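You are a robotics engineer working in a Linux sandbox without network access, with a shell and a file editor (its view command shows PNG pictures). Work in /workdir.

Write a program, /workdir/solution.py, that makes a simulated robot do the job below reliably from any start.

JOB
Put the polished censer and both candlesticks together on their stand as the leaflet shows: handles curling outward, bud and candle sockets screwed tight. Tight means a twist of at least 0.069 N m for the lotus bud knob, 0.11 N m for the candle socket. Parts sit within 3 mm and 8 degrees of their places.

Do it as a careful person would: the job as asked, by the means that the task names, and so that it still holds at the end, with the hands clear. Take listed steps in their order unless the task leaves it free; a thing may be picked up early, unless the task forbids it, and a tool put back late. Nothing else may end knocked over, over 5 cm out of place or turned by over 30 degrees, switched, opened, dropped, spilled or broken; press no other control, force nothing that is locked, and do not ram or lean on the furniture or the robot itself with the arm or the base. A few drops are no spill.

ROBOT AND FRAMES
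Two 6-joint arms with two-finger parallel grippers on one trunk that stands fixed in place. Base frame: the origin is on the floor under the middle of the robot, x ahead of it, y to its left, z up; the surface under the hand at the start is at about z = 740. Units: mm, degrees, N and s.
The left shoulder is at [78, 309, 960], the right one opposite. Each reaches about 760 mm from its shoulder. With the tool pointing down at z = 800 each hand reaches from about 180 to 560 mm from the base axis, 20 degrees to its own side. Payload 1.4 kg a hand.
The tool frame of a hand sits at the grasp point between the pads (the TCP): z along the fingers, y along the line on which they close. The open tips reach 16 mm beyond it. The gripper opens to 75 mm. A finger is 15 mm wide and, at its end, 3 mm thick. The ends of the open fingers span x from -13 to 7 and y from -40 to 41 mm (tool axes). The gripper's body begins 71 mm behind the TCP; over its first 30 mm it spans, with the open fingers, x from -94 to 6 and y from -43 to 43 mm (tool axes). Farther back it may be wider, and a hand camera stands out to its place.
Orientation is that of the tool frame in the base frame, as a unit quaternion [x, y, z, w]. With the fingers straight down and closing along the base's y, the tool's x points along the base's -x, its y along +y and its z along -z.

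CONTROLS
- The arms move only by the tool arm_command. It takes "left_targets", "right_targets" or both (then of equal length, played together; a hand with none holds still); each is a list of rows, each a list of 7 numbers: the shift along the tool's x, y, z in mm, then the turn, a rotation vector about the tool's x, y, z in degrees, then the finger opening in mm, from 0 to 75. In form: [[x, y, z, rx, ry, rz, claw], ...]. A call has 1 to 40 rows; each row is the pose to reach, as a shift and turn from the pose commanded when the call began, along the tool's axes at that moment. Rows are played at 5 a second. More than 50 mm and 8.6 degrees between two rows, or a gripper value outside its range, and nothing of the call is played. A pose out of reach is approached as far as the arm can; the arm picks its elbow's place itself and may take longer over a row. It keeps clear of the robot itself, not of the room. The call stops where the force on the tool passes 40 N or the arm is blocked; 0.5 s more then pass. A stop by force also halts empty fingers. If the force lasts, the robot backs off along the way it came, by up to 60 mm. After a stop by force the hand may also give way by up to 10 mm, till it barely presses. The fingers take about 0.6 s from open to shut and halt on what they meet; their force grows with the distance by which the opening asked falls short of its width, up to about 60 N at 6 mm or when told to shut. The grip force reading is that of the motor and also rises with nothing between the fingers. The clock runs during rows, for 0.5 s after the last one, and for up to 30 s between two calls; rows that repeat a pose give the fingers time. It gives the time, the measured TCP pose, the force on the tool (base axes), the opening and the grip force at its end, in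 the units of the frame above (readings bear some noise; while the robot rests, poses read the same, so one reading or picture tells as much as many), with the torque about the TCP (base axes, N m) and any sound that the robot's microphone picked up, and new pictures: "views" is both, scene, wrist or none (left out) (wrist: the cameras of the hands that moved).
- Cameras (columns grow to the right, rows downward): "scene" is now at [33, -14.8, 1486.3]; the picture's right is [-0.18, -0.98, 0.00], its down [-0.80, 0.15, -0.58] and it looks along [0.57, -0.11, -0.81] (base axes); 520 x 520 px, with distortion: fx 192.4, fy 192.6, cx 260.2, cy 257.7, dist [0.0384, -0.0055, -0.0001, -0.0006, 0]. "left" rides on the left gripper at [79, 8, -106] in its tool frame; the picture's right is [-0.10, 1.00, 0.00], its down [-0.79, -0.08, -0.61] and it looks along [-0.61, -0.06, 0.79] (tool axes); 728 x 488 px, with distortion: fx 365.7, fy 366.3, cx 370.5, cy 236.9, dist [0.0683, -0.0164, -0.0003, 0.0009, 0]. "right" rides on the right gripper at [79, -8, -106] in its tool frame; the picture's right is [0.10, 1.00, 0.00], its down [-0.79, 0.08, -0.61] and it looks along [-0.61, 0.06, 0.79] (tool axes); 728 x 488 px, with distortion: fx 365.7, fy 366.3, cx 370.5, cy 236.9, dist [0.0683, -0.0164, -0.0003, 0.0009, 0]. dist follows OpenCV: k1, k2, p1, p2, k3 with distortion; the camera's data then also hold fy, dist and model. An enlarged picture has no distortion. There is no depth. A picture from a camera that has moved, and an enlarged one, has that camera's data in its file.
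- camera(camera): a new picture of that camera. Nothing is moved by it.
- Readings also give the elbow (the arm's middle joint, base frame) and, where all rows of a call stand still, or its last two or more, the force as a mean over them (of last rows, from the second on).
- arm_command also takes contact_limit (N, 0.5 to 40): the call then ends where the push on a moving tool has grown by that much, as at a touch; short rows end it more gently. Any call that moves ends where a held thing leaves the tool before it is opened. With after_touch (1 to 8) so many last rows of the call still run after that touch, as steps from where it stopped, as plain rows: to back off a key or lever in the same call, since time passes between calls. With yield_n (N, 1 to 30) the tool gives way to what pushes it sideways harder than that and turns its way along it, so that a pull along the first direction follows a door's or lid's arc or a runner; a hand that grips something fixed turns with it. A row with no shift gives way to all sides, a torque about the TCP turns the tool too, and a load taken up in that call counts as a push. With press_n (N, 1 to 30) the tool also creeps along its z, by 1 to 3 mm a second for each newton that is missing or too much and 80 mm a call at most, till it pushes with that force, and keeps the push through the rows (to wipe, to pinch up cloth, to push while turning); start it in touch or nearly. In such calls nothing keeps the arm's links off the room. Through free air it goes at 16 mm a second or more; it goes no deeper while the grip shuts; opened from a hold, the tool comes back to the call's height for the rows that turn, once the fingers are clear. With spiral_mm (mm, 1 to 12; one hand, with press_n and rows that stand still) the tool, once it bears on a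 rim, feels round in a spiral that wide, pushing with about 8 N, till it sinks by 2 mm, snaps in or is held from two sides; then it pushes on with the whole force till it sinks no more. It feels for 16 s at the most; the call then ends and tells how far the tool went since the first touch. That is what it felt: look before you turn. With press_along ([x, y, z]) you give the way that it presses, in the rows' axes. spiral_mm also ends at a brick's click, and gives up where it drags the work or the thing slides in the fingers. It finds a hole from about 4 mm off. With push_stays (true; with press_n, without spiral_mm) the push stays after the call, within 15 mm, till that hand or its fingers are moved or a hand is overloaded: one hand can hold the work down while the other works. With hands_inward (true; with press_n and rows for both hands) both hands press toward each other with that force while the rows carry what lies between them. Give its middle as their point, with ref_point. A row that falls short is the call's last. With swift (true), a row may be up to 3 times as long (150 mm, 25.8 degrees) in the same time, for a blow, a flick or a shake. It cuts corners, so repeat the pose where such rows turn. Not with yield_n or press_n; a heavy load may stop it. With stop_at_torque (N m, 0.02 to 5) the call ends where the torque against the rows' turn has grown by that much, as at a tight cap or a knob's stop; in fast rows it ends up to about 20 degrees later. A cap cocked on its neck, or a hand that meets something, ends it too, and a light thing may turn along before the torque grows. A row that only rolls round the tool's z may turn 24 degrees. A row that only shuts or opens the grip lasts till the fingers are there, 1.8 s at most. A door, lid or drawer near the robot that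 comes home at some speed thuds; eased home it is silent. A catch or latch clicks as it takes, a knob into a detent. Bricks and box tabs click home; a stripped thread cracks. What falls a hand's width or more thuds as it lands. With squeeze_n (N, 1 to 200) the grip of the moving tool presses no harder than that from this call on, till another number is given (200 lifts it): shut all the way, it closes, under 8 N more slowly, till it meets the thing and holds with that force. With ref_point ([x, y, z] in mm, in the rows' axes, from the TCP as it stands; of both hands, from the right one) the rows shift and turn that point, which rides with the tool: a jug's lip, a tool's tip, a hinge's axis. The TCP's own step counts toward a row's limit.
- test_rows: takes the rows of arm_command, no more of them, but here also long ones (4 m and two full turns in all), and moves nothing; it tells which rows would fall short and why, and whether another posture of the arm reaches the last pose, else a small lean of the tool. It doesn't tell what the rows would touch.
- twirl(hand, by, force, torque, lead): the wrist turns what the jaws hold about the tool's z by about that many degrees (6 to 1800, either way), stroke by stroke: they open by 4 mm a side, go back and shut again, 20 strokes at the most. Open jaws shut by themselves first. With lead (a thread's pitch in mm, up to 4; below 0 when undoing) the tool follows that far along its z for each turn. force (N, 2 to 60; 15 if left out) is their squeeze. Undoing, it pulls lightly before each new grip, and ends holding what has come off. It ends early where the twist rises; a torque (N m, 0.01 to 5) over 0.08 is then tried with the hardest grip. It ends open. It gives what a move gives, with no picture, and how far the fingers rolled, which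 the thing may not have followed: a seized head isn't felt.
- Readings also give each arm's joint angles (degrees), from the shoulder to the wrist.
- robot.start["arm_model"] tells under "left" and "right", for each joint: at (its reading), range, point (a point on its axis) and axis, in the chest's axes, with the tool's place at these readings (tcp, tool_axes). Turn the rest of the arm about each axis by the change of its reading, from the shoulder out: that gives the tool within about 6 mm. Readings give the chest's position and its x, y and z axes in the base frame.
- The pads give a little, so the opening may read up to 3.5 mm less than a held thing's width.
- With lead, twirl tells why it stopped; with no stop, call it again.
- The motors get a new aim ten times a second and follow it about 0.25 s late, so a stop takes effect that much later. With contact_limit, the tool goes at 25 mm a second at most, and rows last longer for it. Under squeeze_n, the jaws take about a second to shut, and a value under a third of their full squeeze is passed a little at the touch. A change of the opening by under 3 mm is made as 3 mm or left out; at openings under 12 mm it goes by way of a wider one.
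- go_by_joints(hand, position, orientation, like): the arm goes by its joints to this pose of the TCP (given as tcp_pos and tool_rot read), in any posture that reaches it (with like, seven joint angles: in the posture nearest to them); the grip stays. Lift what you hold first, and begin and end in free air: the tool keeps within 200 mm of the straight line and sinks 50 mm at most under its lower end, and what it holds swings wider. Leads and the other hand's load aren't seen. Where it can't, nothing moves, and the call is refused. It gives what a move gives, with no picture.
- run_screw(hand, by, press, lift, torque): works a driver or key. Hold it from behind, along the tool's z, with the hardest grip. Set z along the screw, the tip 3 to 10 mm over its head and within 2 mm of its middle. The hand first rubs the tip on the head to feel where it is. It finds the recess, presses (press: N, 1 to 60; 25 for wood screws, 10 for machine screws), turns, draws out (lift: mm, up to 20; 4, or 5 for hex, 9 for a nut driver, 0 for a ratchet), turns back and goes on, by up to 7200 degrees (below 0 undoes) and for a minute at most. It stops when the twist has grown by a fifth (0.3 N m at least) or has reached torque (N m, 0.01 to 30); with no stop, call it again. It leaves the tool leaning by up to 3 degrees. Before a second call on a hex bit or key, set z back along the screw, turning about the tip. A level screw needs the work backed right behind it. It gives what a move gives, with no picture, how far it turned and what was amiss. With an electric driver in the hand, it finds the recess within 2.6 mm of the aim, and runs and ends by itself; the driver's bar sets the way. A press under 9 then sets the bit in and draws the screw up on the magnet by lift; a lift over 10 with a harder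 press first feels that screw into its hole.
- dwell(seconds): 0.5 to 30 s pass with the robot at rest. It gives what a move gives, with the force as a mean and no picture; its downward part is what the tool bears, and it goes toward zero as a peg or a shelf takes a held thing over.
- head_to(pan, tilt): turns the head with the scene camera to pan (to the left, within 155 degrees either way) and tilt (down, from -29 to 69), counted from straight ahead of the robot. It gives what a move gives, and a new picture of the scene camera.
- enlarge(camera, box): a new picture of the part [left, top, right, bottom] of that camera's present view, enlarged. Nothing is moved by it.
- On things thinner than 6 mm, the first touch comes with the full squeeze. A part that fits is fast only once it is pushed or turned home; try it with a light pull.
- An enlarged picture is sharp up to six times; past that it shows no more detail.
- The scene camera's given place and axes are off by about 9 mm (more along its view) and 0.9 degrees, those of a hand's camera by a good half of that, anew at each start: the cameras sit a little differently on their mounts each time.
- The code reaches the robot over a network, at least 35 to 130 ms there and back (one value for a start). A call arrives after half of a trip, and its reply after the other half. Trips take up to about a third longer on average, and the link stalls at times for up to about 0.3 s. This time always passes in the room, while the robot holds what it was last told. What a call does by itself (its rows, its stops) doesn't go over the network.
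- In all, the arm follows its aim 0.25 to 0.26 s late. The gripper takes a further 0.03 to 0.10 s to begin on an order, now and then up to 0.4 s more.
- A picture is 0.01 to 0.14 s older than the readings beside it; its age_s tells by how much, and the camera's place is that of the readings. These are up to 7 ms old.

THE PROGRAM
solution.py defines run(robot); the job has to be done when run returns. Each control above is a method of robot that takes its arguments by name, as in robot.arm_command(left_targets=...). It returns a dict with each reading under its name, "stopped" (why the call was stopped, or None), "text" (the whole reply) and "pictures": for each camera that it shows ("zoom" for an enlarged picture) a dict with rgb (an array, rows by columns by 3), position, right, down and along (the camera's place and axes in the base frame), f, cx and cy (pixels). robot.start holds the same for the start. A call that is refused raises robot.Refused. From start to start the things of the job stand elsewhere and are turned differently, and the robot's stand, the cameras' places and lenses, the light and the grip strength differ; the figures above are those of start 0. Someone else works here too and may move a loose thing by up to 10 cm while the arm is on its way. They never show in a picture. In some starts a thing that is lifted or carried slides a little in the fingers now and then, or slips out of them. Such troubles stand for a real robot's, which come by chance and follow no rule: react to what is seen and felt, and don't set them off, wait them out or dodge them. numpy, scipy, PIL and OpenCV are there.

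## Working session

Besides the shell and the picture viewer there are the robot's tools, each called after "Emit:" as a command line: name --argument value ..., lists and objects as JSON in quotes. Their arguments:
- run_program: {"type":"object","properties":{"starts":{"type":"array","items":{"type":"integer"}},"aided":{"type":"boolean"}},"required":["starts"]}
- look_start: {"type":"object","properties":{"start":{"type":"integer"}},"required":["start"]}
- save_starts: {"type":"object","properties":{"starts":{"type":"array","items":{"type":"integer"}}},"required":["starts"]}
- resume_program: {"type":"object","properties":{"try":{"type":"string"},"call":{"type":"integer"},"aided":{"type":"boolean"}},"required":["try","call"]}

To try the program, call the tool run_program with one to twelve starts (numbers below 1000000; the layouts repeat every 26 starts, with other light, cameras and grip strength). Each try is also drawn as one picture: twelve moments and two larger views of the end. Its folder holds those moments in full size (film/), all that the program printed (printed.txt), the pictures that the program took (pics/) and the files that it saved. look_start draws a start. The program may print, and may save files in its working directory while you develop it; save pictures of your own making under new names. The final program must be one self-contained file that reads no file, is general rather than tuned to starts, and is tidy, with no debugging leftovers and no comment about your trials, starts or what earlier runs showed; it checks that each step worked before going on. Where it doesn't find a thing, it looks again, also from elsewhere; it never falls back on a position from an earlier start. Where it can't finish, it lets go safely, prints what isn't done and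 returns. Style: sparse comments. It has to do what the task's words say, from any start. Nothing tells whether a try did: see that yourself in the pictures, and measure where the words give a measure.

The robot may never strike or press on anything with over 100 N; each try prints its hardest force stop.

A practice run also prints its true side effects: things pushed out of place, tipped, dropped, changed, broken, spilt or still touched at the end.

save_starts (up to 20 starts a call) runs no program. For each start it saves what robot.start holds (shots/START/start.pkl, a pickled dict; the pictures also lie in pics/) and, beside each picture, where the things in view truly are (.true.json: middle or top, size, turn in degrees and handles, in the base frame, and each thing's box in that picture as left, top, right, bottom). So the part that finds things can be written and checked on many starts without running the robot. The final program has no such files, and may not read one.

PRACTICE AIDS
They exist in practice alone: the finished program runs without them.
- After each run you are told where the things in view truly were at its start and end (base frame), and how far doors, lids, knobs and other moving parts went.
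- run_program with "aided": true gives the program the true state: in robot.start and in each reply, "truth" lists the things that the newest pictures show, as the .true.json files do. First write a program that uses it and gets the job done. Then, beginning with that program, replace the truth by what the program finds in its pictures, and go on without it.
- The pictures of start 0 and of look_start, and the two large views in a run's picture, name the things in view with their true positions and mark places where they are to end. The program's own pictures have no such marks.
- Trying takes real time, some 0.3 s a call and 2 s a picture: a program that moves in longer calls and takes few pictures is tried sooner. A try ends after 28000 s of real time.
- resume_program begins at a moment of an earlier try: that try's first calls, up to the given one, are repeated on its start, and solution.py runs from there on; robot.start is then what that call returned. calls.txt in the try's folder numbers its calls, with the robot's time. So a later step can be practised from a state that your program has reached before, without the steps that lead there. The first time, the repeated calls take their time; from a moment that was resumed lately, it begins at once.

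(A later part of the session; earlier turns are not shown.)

```bash
cd /workdir; cat src/a_base.py src/b_shapes.py
```

```text
"""Assembles the brass censer set on its stand in the leaflet's order.

The scene camera maps the table; outlines of the known parts are fitted to the hand cameras' pictures,
which calibrates the arms and guides each part to its seat. Units: mm, degrees.
"""
from collections import Counter, namedtuple
from contextlib import suppress
from copy import copy
from functools import cache
from itertools import product

import cv2
import numpy as np
from scipy.linalg import block_diag
from scipy.optimize import linear_sum_assignment
from scipy.spatial import cKDTree
from scipy.spatial.transform import Rotation

TABLE = 740.0
SIDE = {'left': 1, 'right': -1}
inv, norm = np.linalg.inv, np.linalg.norm


class Trouble(Exception):
    """A step did not work out as planned."""


# ---------------------------------------------------------------- poses

def turn(i, j, angle):
    a = np.radians(angle)
    T = np.zeros(np.shape(a) + (4, 4)) + np.eye(4)
    T[..., i, i] = T[..., j, j] = np.cos(a)
    T[..., j, i], T[..., i, j] = np.sin(a), -np.sin(a)
    return T


def rx(angle):
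    return turn(1, 2, angle)


def ry(angle):
    return turn(2, 0, angle)


def rz(angle):
    return turn(0, 1, angle)


def shift(x=0, y=0, z=0):
    T = np.zeros(np.broadcast(x, y, z).shape + (4, 4)) + np.eye(4)
    T[..., 0, 3], T[..., 1, 3], T[..., 2, 3] = x, y, z
    return T


def pose(position, rotation):
    T = shift(*position)
    T[:3, :3] = rotation.as_matrix()
    return T


def apply(T, X):
    return X @ np.swapaxes(T[..., :3, :3], -1, -2) + (T[..., None, :3, 3] if T.ndim > 2 else T[:3, 3])


def nudge(T, d, about=None):
    """T shifted by d[:3] and turned by the rotation vector d[3:] about a point, its own origin by default."""
    about = T[:3, 3] if about is None else about
    return pose(about + d[:3], Rotation.from_rotvec(d[3:], degrees=True)) @ shift(*-about) @ T


def between(A, B):
    """The nudge that takes A to B."""
    R = Rotation.from_matrix(B[..., :3, :3] @ np.swapaxes(A[..., :3, :3], -1, -2))
    return np.concatenate([(B - A)[..., :3, 3], R.as_rotvec(degrees=True)], -1)


def spread(sigma, axes=np.eye(4)):
    """Covariance of a nudge whose deviations are given along the axes of a pose."""
    A = block_diag(axes[:3, :3], axes[:3, :3]) * sigma
    return A @ A.T


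def unit(v):
    return v / (norm(v, axis=-1, keepdims=True) + 1e-12)


def wrap(angle, period=360):
    return (angle + period / 2) % period - period / 2


def yaw(T):
    return np.degrees(np.arctan2(-T[..., 0, 1], T[..., 1, 1]))


def tilt(T):
    return np.degrees(np.arccos(np.clip(T[..., 2, 2], -1, 1)))
# ---------------------------------------------------------------- shapes

def lathe(profile, x=0, y=0):
    n = 48 if max(r for r, _ in profile) > 13 else 28
    a = np.arange(n) * 2 * np.pi / n
    return np.array([np.c_[x + r * np.cos(a), y + r * np.sin(a), np.full(n, z)] for r, z in profile])


def boxes(rings):
    return np.array([[[x1, y0, z], [x1, y1, z], [x0, y1, z], [x0, y0, z]] for x0, x1, y0, y1, z in rings], float)


def slab(profile, x=0):
    return boxes([(x - a, x + a, -b, b, z) for a, b, z in profile])


def plate(profile, half):
    return boxes([(x0, x1, -half, half, z) for x0, x1, z in profile])


class Shape:
    """A solid made of lofts (stacks of rings); a loft that runs downward is a hole."""

    def __init__(self, lofts, colour='brass', steel=(), step=1.2, cell=.5, crease=33):
        self.solids = [L for L in lofts if L[-1, 0, 2] > L[0, 0, 2]]
        self.colour, self.cell = colour, cell
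        self.corners = np.concatenate([L.reshape(-1, 3) for L in self.solids])
        self.lo, self.hi = self.corners.min(0), self.corners.max(0)
        self.mid = (self.lo + self.hi) / 2
        self.radius = norm(self.corners - self.mid, axis=1).max()
        self._sample_edges(lofts, steel, step, crease)
        self._fill(lofts)
        self._sample_skin()

    def _sample_edges(self, lofts, steel, step, crease):
        rows, tinted = [], []
        for i, L in enumerate(lofts):
            hole, ahead = L[-1, 0, 2] < L[0, 0, 2], np.roll(L, -1, 1)
            faces = unit(np.cross(ahead[:-1] - L[1:], ahead[1:] - L[:-1]))
            up = np.zeros_like(faces[:1]) + [0, 0, 1]
            capped = np.concatenate([up if hole else -up, faces, up])
            rings = np.stack([L, ahead, capped[:-1], capped[1:]], 2).reshape(-1, 4, 3)
            seams = np.stack([L[:-1], L[1:], faces, np.roll(faces, 1, 1)], 2).reshape(-1, 4, 3)
            rows += [rings, seams]
            tinted += [not hole and i not in steel] * (len(rings) + len(seams))
        E = np.concatenate(rows)
        length = norm(E[:, 1] - E[:, 0], axis=1)
        n = np.maximum(1, np.round(length / step)).astype(int)
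        i = np.repeat(np.arange(len(E)), n)
        t = (np.arange(len(i)) - np.repeat(np.cumsum(n) - n, n) + .5) / n[i]
        self.points = E[i, 0] + (E[i, 1] - E[i, 0]) * t[:, None]
        self.tangent, self.face_a, self.face_b = unit(E[i, 1] - E[i, 0]), E[i, 2], E[i, 3]
        self.length, self.tinted = (length / n)[i], np.array(tinted)[i]
        self.sharp = (self.face_a * self.face_b).sum(1) < np.cos(np.radians(crease))

    def _fill(self, lofts):
        self.origin = self.lo - 2 * self.cell
        grid = np.zeros(np.ceil((self.hi - self.lo) / self.cell).astype(int)[::-1] + 5, np.uint8)
        for L in lofts:
            hole = L[-1, 0, 2] < L[0, 0, 2]
            L = L[::-1] if hole else L
            z, inset = L[:, 0, 2], (-1 if hole else .8) * self.cell
            for k, layer in enumerate(grid):
                h = self.origin[2] + k * self.cell
                if z[0] + inset <= h <= z[-1] - inset:
                    u = np.interp(h, z, np.arange(len(z)))
                    j = min(int(u), len(z) - 2)
                    ring = (L[j] + (L[j + 1] - L[j]) * (u - j) - self.origin)[:, :2] / self.cell
                    cv2.fillPoly(layer, [np.round(ring * 16).astype(np.int32)], int(not hole), shift=4)
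        self.grid = np.array([cv2.erode(layer, np.ones((3, 3))) for layer in grid], bool)

    def _sample_skin(self):
        padded = np.pad(self.grid, 1)
        inner = np.logical_and.reduce([np.roll(padded, s, a) for s in (-1, 1) for a in range(3)])[1:-1, 1:-1, 1:-1]
        X = np.r_[self.points, np.argwhere(self.grid & ~inner)[:, ::-1] * self.cell + self.origin]
        self.skin, self.rough = (X[np.unique(np.floor(X / d), axis=0, return_index=True)[1]]
                                 for d in (max(3, 2 * self.cell), 9))

    def hides(self, T, X, eye):
        """Which of the points X the shape, standing at T, hides from the eye."""
        X = (X - T[:3, 3]) @ T[:3, :3]
        ray = (eye - T[:3, 3]) @ T[:3, :3] - X
        far = norm(ray, axis=1)
        ray = ray / far[:, None] + 1e-9
        a, b = (self.lo - X) / ray, (self.hi - X) / ray
        t0 = np.maximum(np.minimum(a, b).max(1), 2.4 * self.cell)
        t1 = np.minimum(np.maximum(a, b).min(1), far)
        hidden = t1 > t0
        t = t0[hidden, None] + (t1 - t0)[hidden, None] * np.linspace(0, 1, 48) ** 1.3
        at = (X[hidden, None] + ray[hidden, None] * t[..., None] - self.origin) / self.cell + .5
        at = np.clip(at.astype(np.int32), 0, np.array(self.grid.shape[::-1]) - 1)
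        hidden[hidden] = self.grid[at[..., 2], at[..., 1], at[..., 0]].any(1)
        return hidden


LEGS = [(x, y) for x in (-21, 21) for y in (-14, 14)]
EAR, RECESS, HOLES = 44.2, 115, (-28, 28)
SHAPES = {
    'stand': Shape([slab([(155, 48, 0), (155, 48, 25)]), slab([(36.6, 26.6, 25), (36.6, 26.6, 19)])]
                   + [lathe([(26.7, 25), (26.7, 19)], x) for x in (-RECESS, RECESS)], 'wood', step=2.5, cell=1),
    'block': Shape([slab([(60, 35, 0), (60, 35, 22)])] + [slab([(3.4, 3.4, 22), (3.4, 3.4, 9)], x) for x in HOLES],
                   'wood', step=2, cell=1),
    'leaflet': Shape([boxes([(-211, 211, -91, -80, 0), (-211, 211, 91, 102, 266)])], 'paper', step=6, cell=3),
    'plinth': Shape([slab([(35, 25, 0), (36, 26, 1), (36, 26, 12), (35.4, 25.4, 12.7)]),
                     slab([(33, 24, 12.7), (33, 24, 22)])] + [lathe([(5.15, 22), (5.15, 15)], *p) for p in LEGS]),
    'bowl': Shape([lathe([(14.6, 17.9), (32.7, 28.8), (36.5, 37.8), (36.5, 43.6), (33.9, 51.9), (27.4, 58.1),
                          (27, 68.8)])]
                  + [lathe([(2, 0), (3.9, 1.4), (3.9, 10.6), (7, 21.5), (7, 24)], *p) for p in LEGS]
                  + [slab([(11.5, 6.9, 36.7), (11.5, 6.9, 53.3)], x) for x in (-44.5, 44.5)]
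                  + [lathe([(23.9, 68.8), (23.9, 30)])]
                  + [slab([(3.4, 3.35, 53.3), (3.4, 3.35, 40.3)], x) for x in (-EAR, EAR)]),
    'lid': Shape([lathe([(21.5, 0), (23.4, 2), (23.4, 6.5)]),
                  lathe([(28, 6), (28, 15), (22, 22), (10, 27), (2.5, 27.7)]),
                  lathe([(2.5, 27.4), (2.5, 35.6), (1.5, 36.6)])], steel=[2]),
    'bud': Shape([lathe([(8.9, 0), (10.7, 4.2), (10.7, 15.3), (7.3, 23.3), (1.2, 31.6)]),
                  lathe([(2.8, 11), (2.8, 1), (3.8, 0)])], step=.8),
    'handle': Shape([slab([(2.3, 2.3, 0), (3.2, 3.2, 1.5), (3.2, 3.2, 12.9)]),
                     plate([(-5.5, 10.5, 12.9), (-3.9, 8.1, 36.5), (-3.5, 12.9, 42), (-1.6, 15.6, 45.1), (.3, 13.4, 48.2),
                            (1.9, 12.8, 50.8), (3.7, 13.5, 53.7), (5.1, 15.5, 56), (17.5, 17.7, 57.4)], 3.2),
                     plate([(19.2 - 6.4 * np.cos(a), 19.2 + 6.4 * np.cos(a), 50.8 + 6.4 * np.sin(a))
                            for a in np.linspace(-1.4, 1.4, 9)], 3.4)], step=.8, crease=21.5),
    'foot': Shape([lathe([(25, 0), (26, 1), (26, 15), (15, 21), (9, 28.5), (11, 33.3)]),
                   lathe([(3, 33.3), (3, 107.3), (1.8, 108.5)])], steel=[1]),
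    'stem': Shape([lathe([(11.5, 0), (11.5, 4), (7, 8), (7.5, 13), (12, 21), (12, 34), (7.5, 42), (7, 47), (11.5, 51),
                          (11.5, 55)]), lathe([(4.8, 55), (3.6, 54), (3.6, 0)])]),
    'dish': Shape([lathe([(22, 0), (28, 4), (28, 13)]), lathe([(26, 13), (26, 4), (20, 3.5)]),
                   lathe([(10, 3.5), (10, 10)]), lathe([(3.6, 10), (3.6, 0)])]),
    'socket': Shape([lathe([(9, 0), (11, 5), (11, 27), (12.5, 30)]), lathe([(8, 30), (8, 15)]),
                     lathe([(3.3, 11), (3.3, 1), (4.4, 0)])], step=.8),
}
NEEDED = Counter(stand=1, block=1, leaflet=1, plinth=1, bowl=1, lid=1, bud=1, handle=2, foot=2, stem=2, dish=2,
                 socket=2)
ROUND = {'lid', 'bud', 'foot', 'stem', 'dish', 'socket'}
SCREWED = {'bud', 'socket'}
ROLLING = {'bud', 'socket', 'stem'}
FALLEN = {'bud': [ry(90), ry(113)], 'socket': [ry(87), ry(180)], 'stem': [ry(90)], 'bowl': [rx(62), ry(47.5)],
          'handle': [rx(90), rx(-90), ry(68.5), ry(-94)], 'foot': [ry(104), ry(90)]}

# A finger's sections from its root to its tip: z, back x, front x, inner y, outer y.
FINGER = np.array([(-71, -94, 8, 2.5, 28), (-44, -58.9, 7.2, 2.5, 18.4), (-29.7, -42.2, 7.2, .7, 12.5),
                   (-13.1, -28.8, 6.8, 0, 6.2), (14, -9.1, 6.1, 0, 1.9), (16, -4.6, 3.8, 0, .7)])


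def finger_loft(side, gap=0, grow=0):
    rings = [[(front + grow, inner - grow, z), (front + grow, outer + grow, z),
              (back - grow, (outer if z > 0 else .7 * outer) + grow, z), (back - grow, inner - grow, z)][::side]
             for z, back, front, inner, outer in FINGER]
    L = (np.array(rings) + [0, gap / 2, 0]) * [1, side, 1]
    L[-1, :, 2] += grow
    return L


FINGER_SHAPES = {side: Shape([finger_loft(side, grow=.8)], None, step=4, cell=1) for side in (1, -1)}
PALM_SHAPE = Shape([slab([(55, 100, -110), (55, 100, -58)], -42)], None, step=20, cell=4)


class Body:
    """A shape at a pose. With a covariance, a fit may move it; it also follows its base."""

    def __init__(self, shape, T, cov=None, base=None):
        self.shape, self.T, self.cov, self.base = shape, T, cov, base
        self.score = self.seen = self.contrast = 0

    @property
    def centre(self):
        return apply(self.T, self.shape.mid)

    def chain(self):
        """The body and all that it rests on."""
        return [self] + (self.base.chain() if self.base else [])


class Thing(Body):
    def __init__(self, kind, T):
        super().__init__(SHAPES[kind], T)
        self.kind, self.home = kind, kind == 'stand'
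        self.lifts, self.turned, self.twists = 0, 0, []

    def sit(self, base, place):
        self.T, self.base, self.place = base.T @ place, base, place
        self.home = self.kind not in SCREWED and any(
            base.kind == STEPS[self.kind][0] and abs(T @ symmetries(self.kind) - place).max((1, 2)).min() < .01
            for T in STEPS[self.kind][1])


def symmetries(kind):
    return rz(np.arange(0, 360, 15 if kind in ROUND else 360 if kind == 'handle' else 180))


def resting(kind, T, height=TABLE):
    """T, raised or lowered till the shape stands on a level surface."""
    return shift(z=height - apply(T, SHAPES[kind].corners)[:, 2].min()) @ T


# The leaflet's steps: a part, what it goes on, its places there and how deep it sinks into them.
STEPS = {'plinth': ('stand', [shift(z=19)], 6), 'bowl': ('plinth', [shift(z=15)], 7), 'lid': ('bowl', [shift(z=62.8)], 6),
         'bud': ('lid', [shift(z=27.4)], 9.2), 'handle': ('bowl', [rz(a) @ shift(EAR, 0, 41.3) for a in (0, 180)], 12),
         'foot': ('stand', [shift(x, 0, 19) for x in (-RECESS, RECESS)], 6), 'stem': ('foot', [shift(z=33.3)], 75.2),
         'dish': ('foot', [shift(z=88.3)], 20.2), 'socket': ('foot', [shift(z=98.3)], 10.2)}


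class Seat(namedtuple('Seat', 'base T depth')):
    @property
    def pose(self):
        return self.base.T @ self.T


def occupant(things, seat):
    return next((t for t in things if t.base is seat.base and norm((t.T - seat.pose)[:3, 3]) < 7), None)


def open_seats(things, kind):
    """The seats that still lack their part, from right to left."""
    base_kind, places, depth = STEPS[kind]
    seats = [Seat(t, T, depth) for t in things if t.kind == base_kind and t.home for T in places]
    return sorted((s for s in seats if not getattr(occupant(things, s), 'home', False)), key=lambda s: s.pose[1, 3])


def handle_stations(things):
    """Every way in which a handle can stand in the block or in an ear of the bowl."""
    holes = {'block': [shift(x, 0, 10) for x in HOLES], 'bowl': STEPS['handle'][1]}
    return [Seat(t, T @ rz(a), 12) for t in things if t.kind == 'block' or t.home
            for T in holes.get(t.kind, ()) for a in range(0, 360, 90)]
```

```bash
cd /workdir; cat src/c_vision.py src/d_arm.py
```

```text
# ---------------------------------------------------------------- pictures

def camera_pose(pic):
    return pose(pic['position'], Rotation.from_matrix(np.c_[pic['right'], pic['down'], pic['along']]))


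def stitch(pics):
    """One picture out of enlargements that share their viewpoint."""
    f = min(p['f'] for p in pics)
    ends = np.array([(np.array([(0, 0), p['rgb'].shape[1::-1]]) - (p['cx'], p['cy'])) / p['f'] for p in pics])
    lo, hi = ends[:, 0].min(0), ends[:, 1].max(0)
    size, centre = tuple(int(v) for v in (hi - lo) * f), -lo * f
    total = 0
    for p in pics:
        k = f / p['f']
        ramps = [np.minimum(np.arange(n) + 1, n - np.arange(n)).clip(0, 30) for n in p['rgb'].shape[:2]]
        weight = np.minimum.outer(*ramps)[..., None] ** 2
        place = np.array([[k, 0, centre[0] - k * p['cx']], [0, k, centre[1] - k * p['cy']]])
        total = total + cv2.warpAffine(np.dstack([p['rgb'] * weight, weight]).astype(np.float32), place, size)
    rgb = (total[..., :3] / np.maximum(total[..., 3:], 1e-3)).round().astype(np.uint8)
    return dict(pics[0], rgb=rgb, f=f, cx=centre[0], cy=centre[1])


class View:
    """A picture without distortion and the pose T of its camera."""

    def __init__(self, pic, T=None):
        self.rgb, self.f, self.c = pic['rgb'], pic['f'], np.array([pic['cx'], pic['cy']])
        if 'dist' in pic:
            K, plain = (np.array([[self.f, 0, self.c[0]], [0, fy, self.c[1]], [0, 0, 1]]) for fy in (pic['fy'], self.f))
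            self.rgb = cv2.undistort(self.rgb, K, np.array(pic['dist']), None, plain)
        self.T = camera_pose(pic) if T is None else T
        self.size = np.array(self.rgb.shape[1::-1])
        self.valid = cv2.erode(self.rgb.any(2).astype(np.uint8), np.ones((9, 9)), borderValue=0) > 0
        self._levels, self._masks = {}, None

    def level(self, blur):
        if blur not in self._levels:
            self._levels[blur] = np.log(cv2.GaussianBlur(self.rgb.astype(np.float32), (0, 0), blur) + 25)
        return self._levels[blur]

    def mask(self, colour):
        if self._masks is None:
            L = np.log(cv2.GaussianBlur(self.rgb.astype(np.float32), (0, 0), 1) + 6)
            red, warm = L[..., 0] - L[..., 1], L[..., 1] - L[..., 2]
            blue = (red + warm < -.12) & (warm < 0)
            if blue.mean() > .05:
                red = red - np.clip(np.median(red[blue]) + .15, -.08, .08)
                warm = warm - np.clip(np.median(warm[blue]) + .13, -.08, .08)
            brass = (warm > .28 + .8 * np.maximum(red, 0)) & (red > -.15)
            masks = dict(table=(red + warm < -.13) & (warm < 0), brass=brass, wood=(red > .17) & (warm < .1 + .9 * red))
            masks['paper'] = ~masks['table'] & ~masks['wood'] & (L[..., 1] > 4.3)
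            self._masks = {k: cv2.morphologyEx(m.astype(np.uint8), cv2.MORPH_CLOSE, np.ones((3, 3)))
                           for k, m in masks.items()}
        return self._masks[colour]

    def local(self, X):
        return (X - self.T[:3, 3]) @ self.T[:3, :3]

    def project(self, X):
        X = self.local(X)
        return self.f * X[..., :2] / np.maximum(X[..., 2:], 1) + self.c

    def on_level(self, u, height):
        ray = self.T[:3, :3] @ np.r_[(u - self.c) / self.f, 1]
        return self.T[:3, 3] + ray * (height - self.T[2, 3]) / min(ray[2], -1e-3)

    def paint(self, image, body, origin=0, scale=1, value=1):
        for L in body.shape.solids:
            X = apply(body.T, L)
            if self.local(X)[..., 2].min() > 10:
                u = np.round(((self.project(X) - origin + .5) / scale - .5) * 16).astype(np.int32)
                for j in range(len(L) - 1):
                    cv2.fillConvexPoly(image, cv2.convexHull(u[j:j + 2].reshape(-1, 2)), value, shift=4)
        return image


def read_at(image, u):
    u = u.astype(np.float32).reshape(len(u), -1, 2)
    return cv2.remap(image, u[..., 0], u[..., 1], cv2.INTER_LINEAR, borderMode=cv2.BORDER_REPLICATE)


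# ---------------------------------------------------------------- fitting shapes to pictures

Outline = namedtuple('Outline', 'X u normal rim spacing')


def outline(view, body, blockers, most=400, border=0):
    """Points on the body's visible edges, with their pixels and outward normals in the picture."""
    shape, eye = body.shape, view.T[:3, 3]
    toward = (eye - body.T[:3, 3]) @ body.T[:3, :3] - shape.points
    a, b = (np.einsum('ij,ij->i', face, toward) > 0 for face in (shape.face_a, shape.face_b))
    k = np.flatnonzero((a != b) | (a & shape.sharp))
    X = apply(body.T, shape.points[k])
    u = view.project(X)
    keep = (view.local(X)[:, 2] > 20) & (u > -border).all(1) & (u < view.size - 1 + border).all(1)
    if not border:
        keep[keep] = view.valid[tuple(u[keep].astype(int).T[::-1])]
    stride = 1 + keep.sum() // (2 * most)
    k, X = k[keep][::stride], X[keep][::stride]
    sight = unit(body.centre - eye)
    for other in blockers:
        off = other.centre - eye
        if len(k) and norm(np.cross(off, sight)) < other.shape.radius + shape.radius * 1.3:
            keep = ~other.shape.hides(other.T, X, eye)
            k, X = k[keep], X[keep]
    u, R = view.project(X), .1 * body.T[:3, :3].T
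    along = view.project(X + shape.tangent[k] @ R) - u
    normal = unit(along[:, ::-1] * [1, -1])
    outward = view.project(X + (shape.face_a + shape.face_b)[k] @ R) - u
    normal *= np.where((outward * normal).sum(1) < 0, -1, 1)[:, None]
    keep = norm(along, axis=1) * view.local(X)[:, 2] / view.f > .025
    spacing = norm(along, axis=1) * 10 * shape.length[k] * stride
    return Outline(X[keep], u[keep], normal[keep], ((a != b) & shape.tinted)[k][keep], spacing[keep])


def edges(view, line, reach):
    """Offsets along each normal, and how much each looks like an edge."""
    step = max(1, round(reach / 16))
    d = np.arange(-np.ceil(reach / step) - 2, np.ceil(reach / step) + 3) * step
    aside = line.normal[:, ::-1] * [-1.5 * step, 1.5 * step]
    rays = [read_at(view.level(.8 * step), (line.u + s * aside)[:, None] + line.normal[:, None] * d[:, None])
            for s in (-1, 0, 1)]
    mean = sum(rays) / 3
    slope = norm(mean[:, 2:] - mean[:, :-2], axis=2)
    a, b, c = slope[:, :-2], slope[:, 1:-1], slope[:, 2:]
    peak = (b > a) & (b >= c) & (b > .025)
    clean = np.maximum(b - .7 * norm(rays[2] - rays[0], axis=2)[:, 2:-2], 0) ** 2
    offset = d[2:-2] + peak * step * .5 * (a - c) / np.minimum(a - 2 * b + c, -1e-9)
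    return offset, peak * clean / (clean + .06 ** 2)


def pixel_rates(view, line, about):
    X = view.local(line.X)
    g = np.c_[line.normal, -(line.normal * X[:, :2]).sum(1) / X[:, 2]] * view.f / X[:, 2:] @ view.T[:3, :3].T
    return np.c_[g, np.radians(np.cross(line.X - about, g))]


def fit(view, bodies, others=(), camera=None, reach=(12, 6, 3)):
    """Moves the free bodies, and the camera if it has a covariance, so that the outlines meet the edges."""
    free = [b for b in bodies if b.cov is not None]
    prior = block_diag(*[inv(c) for c in [np.eye(6) * 1e-9 if camera is None else camera] + [b.cov for b in free]])
    total, H = np.zeros(len(prior)), prior
    for px in reach:
        data = {}
        for body in bodies:
            body.score = body.seen = 0
            line = outline(view, body, [*bodies, *others])
            if len(line.u) >= 8:
                J = np.zeros((len(line.u), len(prior)))
                J[:, :6] = -pixel_rates(view, line, view.T[:3, 3])
                for i, mover in enumerate(free, 1):
                    if mover in body.chain():
                        J[:, 6 * i:6 * i + 6] = pixel_rates(view, line, mover.T[:3, 3])
                data[body] = (*edges(view, line, px), J, np.minimum(line.spacing / 60, .1), line)
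        if not data:
            break
        offset, strength, J, share = (np.concatenate([row[i] for row in data.values()]) for i in range(4))
        d = np.zeros(len(prior))
        for s in np.geomspace(px / 2, max(px / 6, .6), 8):
            miss = offset - (J @ d)[:, None]
            p = strength * np.exp(-.5 * (miss / s) ** 2)
            p *= share[:, None] / (p.sum(1, keepdims=True) + .15) / s ** 2
            H = (J.T * p.sum(1)) @ J + prior
            d = d + np.linalg.solve(H, J.T @ (p * miss).sum(1) - prior @ (total + d))
        total += d
        for body, (offset, strength, J, share, line) in data.items():
            hit = (strength * np.exp(-.5 * (offset - (J @ d)[:, None]) ** 2)).max(1)
            body.score, body.seen = np.average(hit, weights=line.spacing), line.spacing.sum()
            if body.shape.colour and line.rim.any():
                sides = read_at(view.mask(body.shape.colour), line.u[:, None] + line.normal[:, None] * [[-4], [4]])
                body.fill, body.contrast = sides[line.rim, 0].mean(), (sides[line.rim] @ [1., -1.]).mean()
        view.T = nudge(view.T, d[:6])
        pivots = {b: b.T[:3, 3] for b in free}
        for body in bodies:
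            for mover in body.chain():
                if mover in pivots:
                    body.T = nudge(body.T, d[6:].reshape(-1, 6)[free.index(mover)], pivots[mover])
    return inv(H)


def search(view, bodies, others, cov, about, rng):
    """The common nudge of the bodies, within its covariance, that lays them best over their colours."""
    lines = {b: outline(view, b, [b, *others], 60, view.f * .2) for b in bodies}
    mean, scatter, info = np.zeros(6), 1.5 * cov, inv(cov)
    for n, blur in ((2500, 6), (800, 5), (500, 3), (400, 2), (400, 2)):
        blur *= view.f / 365
        d = rng.multivariate_normal(mean, scatter, n)
        R = Rotation.from_rotvec(d[:, 3:], degrees=True).as_matrix()
        soft = {c: cv2.GaussianBlur((view.mask(c) * view.valid).astype(np.float32), (0, 0), blur)
                for c in {b.shape.colour for b in bodies}}
        score = -np.einsum('ni,ij,nj->n', d, info, d)
        for body, line in lines.items():
            if line.rim.any():
                u = view.project((line.X[line.rim] - about) @ R.transpose(0, 2, 1) + (about + d[:, :3])[:, None])
                step = line.normal[line.rim] * blur
                gain = read_at(soft[body.shape.colour], u - step) - read_at(soft[body.shape.colour], u + step)
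                gain *= ((u > blur * 3) & (u < view.size - blur * 3)).all(2)
                score += gain @ line.spacing[line.rim] * 365 / view.f
        elite = d[np.argsort(-score)[:12]]
        mean, scatter = elite[0], (elite - elite[0]).T @ (elite - elite[0]) / 24 + scatter * .08
    return mean


# ---------------------------------------------------------------- finding things

def level_cov(lateral, turning):
    return spread([lateral, lateral, .001, .001, .001, turning])


def ways_to_rest(kind):
    upright = [0] if kind in ROUND else np.arange(0, 360 if kind == 'leaflet' else 180, 10)
    ways = [] if kind == 'handle' else [rz(upright)]
    ways += [rz([0] if kind in ROUND and tilt(T) > 170 else np.arange(0, 360, 20)) @ T for T in FALLEN.get(kind, ())]
    return ways


def judge(view, thing, others, blob):
    """Fits a guessed thing and rates it by its edges and by how well it covers its blob."""
    px = view.f / view.local(thing.centre)[2]
    thing.cov = level_cov(8, 12)
    fit(view, [thing], others, reach=np.array([.25, .1, 0, 0]) * px * min(thing.shape.radius, 60) + 3)
    stamp = view.paint(np.zeros_like(blob), thing) * view.valid
    shared, own, whole = (cv2.countNonZero(m) for m in (stamp & blob, stamp, blob))
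    thing.rating = .5 * thing.score + shared / max(own, 1) * (shared / whole) ** .7
    return thing


def guesses(view, kind, spot, votes, floor):
    """The placings of a kind of thing near a pixel that gather the most votes."""
    shape = SHAPES[kind]
    spot = view.on_level(spot, floor + min(shape.mid[2], 25))
    px = view.f / view.local(spot)[2]
    scale = max(1, round(px * shape.radius / 22))
    half = int(px * shape.radius / scale * 1.15) + 2
    corner = np.round(view.project(spot)) - 2 * half * scale
    place = np.array([[1, 0, -corner[0]], [0, 1, -corner[1]]])
    window = cv2.resize(cv2.warpAffine(votes, place, (4 * half * scale,) * 2), (4 * half,) * 2,
                        interpolation=cv2.INTER_AREA)
    for way in ways_to_rest(kind):
        found = []
        for R in way:
            thing = Thing(kind, resting(kind, R @ shift(*-shape.mid), floor))
            thing.T = shift(*(view.on_level(view.project(spot), thing.centre[2]) - thing.centre)) @ thing.T
            stamp = view.paint(np.zeros((2 * half,) * 2, np.float32), thing, corner + half * scale, scale)
            _, gain, _, at = cv2.minMaxLoc(cv2.matchTemplate(window, stamp, cv2.TM_CCORR))
            u = view.project(thing.centre) + (np.array(at) - half) * scale
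            thing.T = shift(*(view.on_level(u, thing.centre[2]) - thing.centre)) @ thing.T
            found.append((gain * scale ** 2, thing))
        yield from sorted(found, key=lambda pair: -pair[0])[:4]


def find(view, known, others=()):
    """Things that the picture shows and that are missing from the known ones."""
    blue = cv2.morphologyEx(view.mask('table'), cv2.MORPH_OPEN, np.ones((15, 15)))
    if not blue.any():
        return []
    top = cv2.fillConvexPoly(np.zeros_like(blue), cv2.convexHull(cv2.findNonZero(blue)), 1)
    have = list(known)
    for colour in 'paper', 'wood':
        have += lying_about(view, have, others, colour, top, TABLE)
    for least in .62, .62:
        have += seated(view, have, others, least)
        have += lying_about(view, have, others, 'brass', top, TABLE)
    have += seated(view, have, others, .42)
    for wood in [t for t in have if t.shape.colour == 'wood']:
        top = cv2.dilate(view.paint(np.zeros_like(blue), wood), np.ones((41, 41)))
        have += [t for t in lying_about(view, have, others, 'brass', top, TABLE + wood.shape.hi[2])
                 if (abs(apply(inv(wood.T), t.centre)) < wood.shape.hi)[:2].all()]
    return have[len(known):]


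def lying_about(view, known, others, colour, region, floor):
    """Missing things of one colour that rest on a level surface within a region of the picture."""
    slots = [k for k in (NEEDED - Counter(t.kind for t in known)).elements() if SHAPES[k].colour == colour]
    if not slots:
        return []
    taken = np.zeros_like(region)
    for body in [*others] + [t for t in known if t.shape.colour in (colour, 'paper')]:
        view.paint(taken, body)
    free = region * view.valid * (1 - cv2.dilate(taken, np.ones((7, 7))))
    mask = view.mask(colour) * free
    against = (free * (1. - mask) * np.where(view.mask('table'), 1, .2)).astype(np.float32)
    mask = cv2.morphologyEx(cv2.morphologyEx(mask, cv2.MORPH_OPEN, np.ones((4, 4))), cv2.MORPH_CLOSE, np.ones((7, 7)))
    n, labels, stats, spots = cv2.connectedComponentsWithStats(mask)
    rows, found = [], []
    for i in range(1, n):
        area, px = stats[i, 4], view.f / view.local(view.on_level(spots[i], floor))[2]
        if area > {'brass': 150, 'wood': 2000, 'paper': 8000}[colour] * px ** 2:
            blob = (labels == i).astype(np.uint8)
            options = [pair for k in set(slots) for pair in guesses(view, k, spots[i], blob - against, floor)]
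            least = max(.6 * max(gain for gain, _ in options), .2 * area)
            rated = [judge(view, t, [*known, *others], blob) for gain, t in options if gain > least]
            rows.append({t.kind: t for t in sorted(rated, key=lambda t: t.rating)})
    worth = np.array([[max(row[k].rating - .75, 0) ** 2 if k in row else 0 for k in slots] for row in rows])
    for i, j in zip(*linear_sum_assignment(worth, maximize=True)) if rows else ():
        if worth[i, j] and not any(overlap(rows[i][slots[j]], t) for t in known + found if t.kind != 'leaflet'):
            found.append(rows[i][slots[j]])
    return found


def overlap(a, b):
    if norm(a.centre - b.centre) > a.shape.radius + b.shape.radius:
        return False
    inside = [apply(inv(q.T) @ p.T, p.shape.rough) for p, q in ((a, b), (b, a))]
    return any(((X > q.shape.lo + 1) & (X < q.shape.hi - 1)).all(1).mean() > .25 for X, q in zip(inside, (b, a)))


def seated(view, known, others, least):
    """Missing parts that the picture shows on their seats, or in the block."""
    have = list(known)
    for kind in STEPS:
        for _ in range(NEEDED[kind] - sum(t.kind == kind for t in have)):
            options = []
            for seat in handle_stations(have) if kind == 'handle' else open_seats(have, kind):
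                for height in ((0, 4) if kind in SCREWED else (0,)) if not occupant(have, seat) else ():
                    thing = Thing(kind, seat.pose)
                    thing.sit(seat.base, seat.T @ shift(z=height))
                    thing.cov = level_cov(1, 2)
                    fit(view, [thing], [*have, *others], reach=(4, 3))
                    thing.rating = (thing.score + .5 * thing.contrast) * (thing.seen > 60)
                    options.append(thing)
            best = max(options, key=lambda t: t.rating, default=None)
            if best and best.rating > (least if kind in SCREWED else max(least, .55)):
                have.append(best)
    return have[len(known):]
# ---------------------------------------------------------------- arms

# Joints: azimuth, shoulder, elbow, wrist pitch, wrist yaw, roll.
LO, HI = np.array([-148, -88, 2, -88, -88, -118]), np.array([148, 118, 175, 88, 88, 118])
STIFFNESS = np.radians([80, 80, 80, 10, 10, 10])
# Friction as degrees of lag: without load, and for each N m that the joint bears.
FRICTION, LOAD_FRICTION = np.array([.34, .28, .2, .53, .62, .62]), np.array([0, .154, .137, .38, .73, .7])
MASS = dict(stand=.5, plinth=.2, bowl=.26, lid=.08, bud=.02, handle=.02, foot=.155, stem=.06, dish=.05, socket=.03)
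UPPER, FORE, KINK, WRIST = 264, 252.25, 13.76, 74
TCP, PAD = shift(44, 0, 166.3), np.array([-2.5, 0, 9])
ROOT = {hand: shift(60, 300 * side, 960) for hand, side in SIDE.items()}
WANDER = np.array([.7, .7, .7, .2, .2, .2])


def fk(hand, q):
    q = np.moveaxis(q, -1, 0)
    arm = ROOT[hand] @ rz(q[0]) @ shift(20) @ ry(q[1]) @ shift(z=UPPER) @ ry(q[2] - KINK) @ shift(z=FORE)
    return arm @ ry(q[3] + KINK) @ shift(z=WRIST) @ rx(q[4]) @ rz(q[5]) @ TCP


def ik(hand, T):
    """Joint angles for tool poses; NaN where they are out of reach."""
    T = inv(ROOT[hand]) @ T @ inv(TCP)
    x, y, z = np.moveaxis(T[..., :3, 3], -1, 0)
    azimuth = np.arctan2(y, x)
    M = rz(-np.degrees(azimuth)) @ T
    pitch = np.arctan2(M[..., 0, 2], M[..., 2, 2]) % (2 * np.pi)
    r, z = np.hypot(x, y) - 20 - WRIST * np.sin(pitch), z - WRIST * np.cos(pitch)
    c = (r * r + z * z - UPPER ** 2 - FORE ** 2) / (2 * UPPER * FORE)
    bend = np.arccos(np.where(abs(c) < 1, c, np.nan))
    shoulder = np.arctan2(r, z) - np.arctan2(FORE * np.sin(bend), UPPER + FORE * c)
    elbow = bend + np.radians(KINK)
    return np.degrees(np.stack([azimuth, shoulder, elbow, pitch - shoulder - elbow,
                                -np.arcsin(M[..., 1, 2].clip(-1, 1)), np.arctan2(M[..., 1, 0], M[..., 1, 1])], -1))


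def skeleton(hand, q):
    """Points along the forearm and the hand."""
    T, q = fk(hand, q), np.moveaxis(q, -1, 0)
    fore = ROOT[hand] @ rz(q[0]) @ shift(20) @ ry(q[1]) @ shift(z=UPPER) @ ry(q[2] - KINK)
    return np.concatenate([apply(fore, np.linspace(0, (0, 0, FORE), 4)),
                           apply(T, np.array([(-44, 0, -166), (-44, 0, -90), (0, 0, 0), (70, 0, -106)]))], -2)


def margin(q):
    return np.nan_to_num(np.minimum(q - LO, HI - q).min(-1), nan=-99)


def rates(function, x):
    """Derivatives of a pose, as nudges."""
    return between(function(x), np.array([function(x + d) for d in np.eye(len(x)) * .01])).T * 100


class Arm:
    """One arm with its friction, its sag and what the pictures have shown about its errors."""

    def __init__(self, robot, hand):
        self.robot, self.hand, self.side = robot, hand, SIDE[hand]
        self.read(robot.start)
        self.aim, self.opening = self.q, 75
        self.held = self.grip = self.gripped = None
        axes = np.array([[-.0995 * self.side, .995, 0], [-.79, -.079 * self.side, -.608], [-.605, -.0605 * self.side, .794]])
        self.mount = pose([79, 8 * self.side, -106], Rotation.from_matrix(axes.T))
        # Offsets of the joints, of the arm's root and, for the present posture only, of the tool.
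        self.errors, self.learnt_at = np.zeros(18), self.q
        self.cov = np.diag(np.r_[1.5, 1, 1, 4, 3, 3, 20, 14, 7, .6, .8, .8, WANDER] ** 2)

    def read(self, reply):
        a, s = reply[f'{self.hand}_joint angles'], -self.side
        q = np.array([s * a[0], a[1], a[3], a[4], s * (a[5] - 90), s * a[6]])
        J = rates(lambda x: fk(self.hand, x), q)[:3]
        miss = reply[f'{self.hand}_tcp_pos'] - fk(self.hand, q)[:3, 3]
        self.q = q + J.T @ np.linalg.solve(J @ J.T + 2 * np.eye(3), miss)
        self.gap, self.reply = reply[f'{self.hand}_finger_gap'], reply

    def true(self, q, errors=None):
        e = self.errors if errors is None else errors
        root = nudge(np.eye(4), e[6:12], ROOT[self.hand][:3, 3])
        return root @ fk(self.hand, q + e[:6]) @ nudge(np.eye(4), e[12:])

    def solve(self, T):
        e = self.errors
        root = nudge(np.eye(4), e[6:12], ROOT[self.hand][:3, 3])
        return ik(self.hand, inv(root) @ T @ inv(nudge(np.eye(4), e[12:]))) - e[:6]

    @property
    def tool(self):
        return self.true(self.q)

    def bodies(self):
        """The hand and what it holds."""
        T = self.tool
        hand = [Body(PALM_SHAPE, T)] + [Body(S, T @ shift(y=s * self.gap / 2)) for s, S in FINGER_SHAPES.items()]
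        if self.held:
            self.held.T = T @ self.grip
            hand.append(self.held)
        return hand

    def camera(self):
        """The expected pose of the hand's camera, and its covariance."""
        kept = np.r_[np.ones(12), np.full(6, np.exp(-norm(self.q - self.learnt_at) / 25))]
        self.cov = self.cov * np.outer(kept, kept) + np.diag((1 - (kept * .98) ** 2) * np.r_[np.zeros(12), WANDER] ** 2)
        self.errors, self.learnt_at = self.errors * kept, self.q
        self.H = rates(lambda e: self.true(self.q, e) @ self.mount, self.errors)
        return self.tool @ self.mount, self.H @ self.cov @ self.H.T

    def learn(self, T, cov):
        """Takes over the camera's pose and covariance from a fit."""
        expected = self.H @ self.cov @ self.H.T
        gain = self.cov @ self.H.T @ inv(expected)
        for _ in range(3):
            self.errors = self.errors + gain @ between(self.tool @ self.mount, T)
        self.cov = self.cov - gain @ (expected - cov) @ gain.T

    def fit_mount(self, picture):
        """Finds the camera's place on the hand from the outline of the open fingers."""
        view, found = View(picture), []
        fingers = [Body(Shape([finger_loft(s, self.gap)[1:]], None, step=.8, cell=1, crease=180), np.eye(4))
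                   for s in (1, -1)]
        root = Body(Shape([slab([(55, 100, -110), (55, 100, -40)], -42)], None, step=20, cell=1), np.eye(4))
        for x, y in product((-7, 0, 7), repeat=2):
            view.T = self.mount @ shift(x, y)
            fit(view, fingers, [root], spread([4.5] * 3 + [.3] * 3), np.array([18, 10, 6, 4, 2.5, 2]) * view.f / 365)
            found.append((min(f.score for f in fingers), view.T))
        score, T = max(found, key=lambda pair: pair[0])
        if score > .5:
            self.mount = T
        return score > .5

    def drag(self, q):
        """By how much a command has to allow for weight, and for friction."""
        near = np.asarray(q)[..., None, :] + np.vstack([np.zeros(6), np.eye(6) * .1])
        T, upper, fore = fk(self.hand, near), np.radians(near[..., 1]), np.radians(near[..., 1] + near[..., 2] - KINK)
        own = T[..., 2, :] @ (-44, 0, -110, 1) + 391 * np.cos(upper) + 128 * np.cos(fore)
        load = own * 0
        if self.held:
            load = MASS[self.held.kind] * T[..., 2, :] @ self.grip @ (0, 0, min(self.held.shape.mid[2], 28), 1)
        own, load = ((e[..., 1:] - e[..., :1]) * .00981 / np.radians(.1) for e in (own, load))
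        return (.035 * own + load) / STIFFNESS, FRICTION + LOAD_FRICTION * abs(own + load)

    def sync(self):
        """Makes the present pose the commanded one."""
        q, s = (self.q + self.drag(self.q)[0]).clip(LO + 1, HI - 1), -self.side
        T = fk(self.hand, q)
        with suppress(self.robot.Refused):
            self.read(self.robot.go_by_joints(
                hand=self.hand, position=T[:3, 3].tolist(), orientation=Rotation.from_matrix(T[:3, :3]).as_quat().tolist(),
                like=[float(v) for v in (s * q[0], q[1], 0, q[2], q[3], 90 + s * q[4], s * q[5])]))
            self.aim = q

    def play(self, aims, swift=False):
        """Commands these joint angles, one row each."""
        aims = np.array([self.aim, *aims]).clip(LO + .5, HI - .5)
        if np.isnan(aims).any():
            raise Trouble(f'the {self.hand} arm cannot reach that far')
        step = between(fk(self.hand, aims[:-1]), fk(self.hand, aims[1:])) / (3 if swift else 1)
        n = np.ceil(np.maximum(norm(step[:, :3], axis=1) / 44, norm(step[:, 3:], axis=1) / 8.2) + 1e-9).astype(int)
        aims = np.concatenate([np.linspace(a, b, k + 1)[1:] for a, b, k in zip(aims, aims[1:], n)])
        for i in range(0, len(aims), 40):
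            D = inv(fk(self.hand, self.aim)) @ fk(self.hand, aims[i:i + 40])
            rows = np.c_[between(np.eye(4), D), np.full(len(D), self.opening)]
            self.read(self.robot.arm_command(**{f'{self.hand}_targets': rows.tolist()}, swift=swift))
            self.aim = aims[i:i + 40][-1]
            if why := self.reply['stopped']:
                self.aim = self.q
                raise Trouble(f'the {self.hand} arm {why}')

    def follow(self, path, push=0, swift=False):
        """Goes through joint angles, leading each joint by its friction; push is a downward force on the pads."""
        lead, aims = np.zeros(6), []
        steps, pushes = np.diff([self.q, *path], axis=0), np.broadcast_to(push, len(path))
        for q, step, force, sag, friction in zip(path, steps, pushes, *self.drag(path)):
            lead = (lead + 6 * step).clip(-friction, friction)
            aims.append(q + lead + sag + (force * self.pushing(q) if force else 0))
        self.play(aims, swift)
        if abs(self.q - path[-1]).max() > 8:
            raise Trouble(f'the {self.hand} arm did not get to its goal')

    def pushing(self, q):
        """How far the commands have to lie beyond the joints for each newton of downward push."""
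        return -np.degrees(rates(lambda x: self.true(x) @ shift(*PAD), q)[2]) / 1000 / STIFFNESS

    def rest(self, rows):
        self.play([self.q + self.drag(self.q)[0]] * rows)

    def solve_by(self, joints, T, offset):
        """Joint angles that bring a frame on the tool to T, its place before all, by these joints alone."""
        q, weight = self.q.copy(), np.array([10, 10, 10, 1, 1, 1])
        for _ in range(3):
            J = rates(lambda x: self.true(x) @ offset, q)[:, joints] * weight[:, None]
            q[joints] += np.linalg.lstsq(J, between(self.true(q) @ offset, T) * weight, rcond=None)[0]
        return q

    def line_up(self, T, offset, tolerance, twist=2):
        """Sets the arm so that the shoulder alone will take a frame on the tool to T.

        Shoulder and elbow make no fine steps; the other joints do, by short pulses past their friction.
        """
        boost, way = np.zeros(6), np.zeros(6)
        for attempt in range(14):
            q = self.solve_by([0, 1, 3, 4, 5], T, offset)
            coarse = (abs(q - self.q) > [.25, 9, 9, 9, 9, twist]) & (attempt < 5)
            if not coarse.any():
                q = self.solve_by([1, 3, 4], T, offset)
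            miss = (q - self.q) * [1, 0, 0, 1, 1, 1]
            wide = abs(miss) * norm(rates(lambda x: self.true(x) @ offset, q)[:3], axis=0)
            if not coarse.any() and norm(wide) < tolerance * max(1, attempt / 7):
                return True
            moving = coarse | ((wide > .6 * tolerance) & [False, False, False, True, True, False])
            boost = np.where(np.sign(miss) == way, boost, -.12)
            before, way, (sag, friction) = self.q, np.sign(miss), self.drag(self.q)
            pulse = moving * (miss + way * (friction + boost))
            self.play([before + sag + pulse] * 2 + [before + sag + moving * miss])
            boost += moving * (.1 + .4 * abs(miss)).clip(0, .25) * ((self.q - before) * way < .4 * abs(miss))
        return False

    def lower(self, T, offset, pushes=2):
        """Lowers a frame on the tool to the height of T by the shoulder; returns how far it stays above."""
        down = np.eye(6)[1]
        rate = -rates(lambda x: self.true(x) @ offset, self.q)[2, 1]

        def above():
            return (self.tool @ offset - T)[2, 3]

        self.follow(self.q + np.outer([.4, .7, .9, 1, 1], down) * above() / rate)
        for _ in range(pushes):
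            if above() > 1:
                self.play([self.aim + down * min(above() / rate, .35)] * 2)
        return above()

    def fingers(self, opening, rows=4):
        self.opening = float(np.clip(opening, 0, 75))
        self.rest(rows)
```

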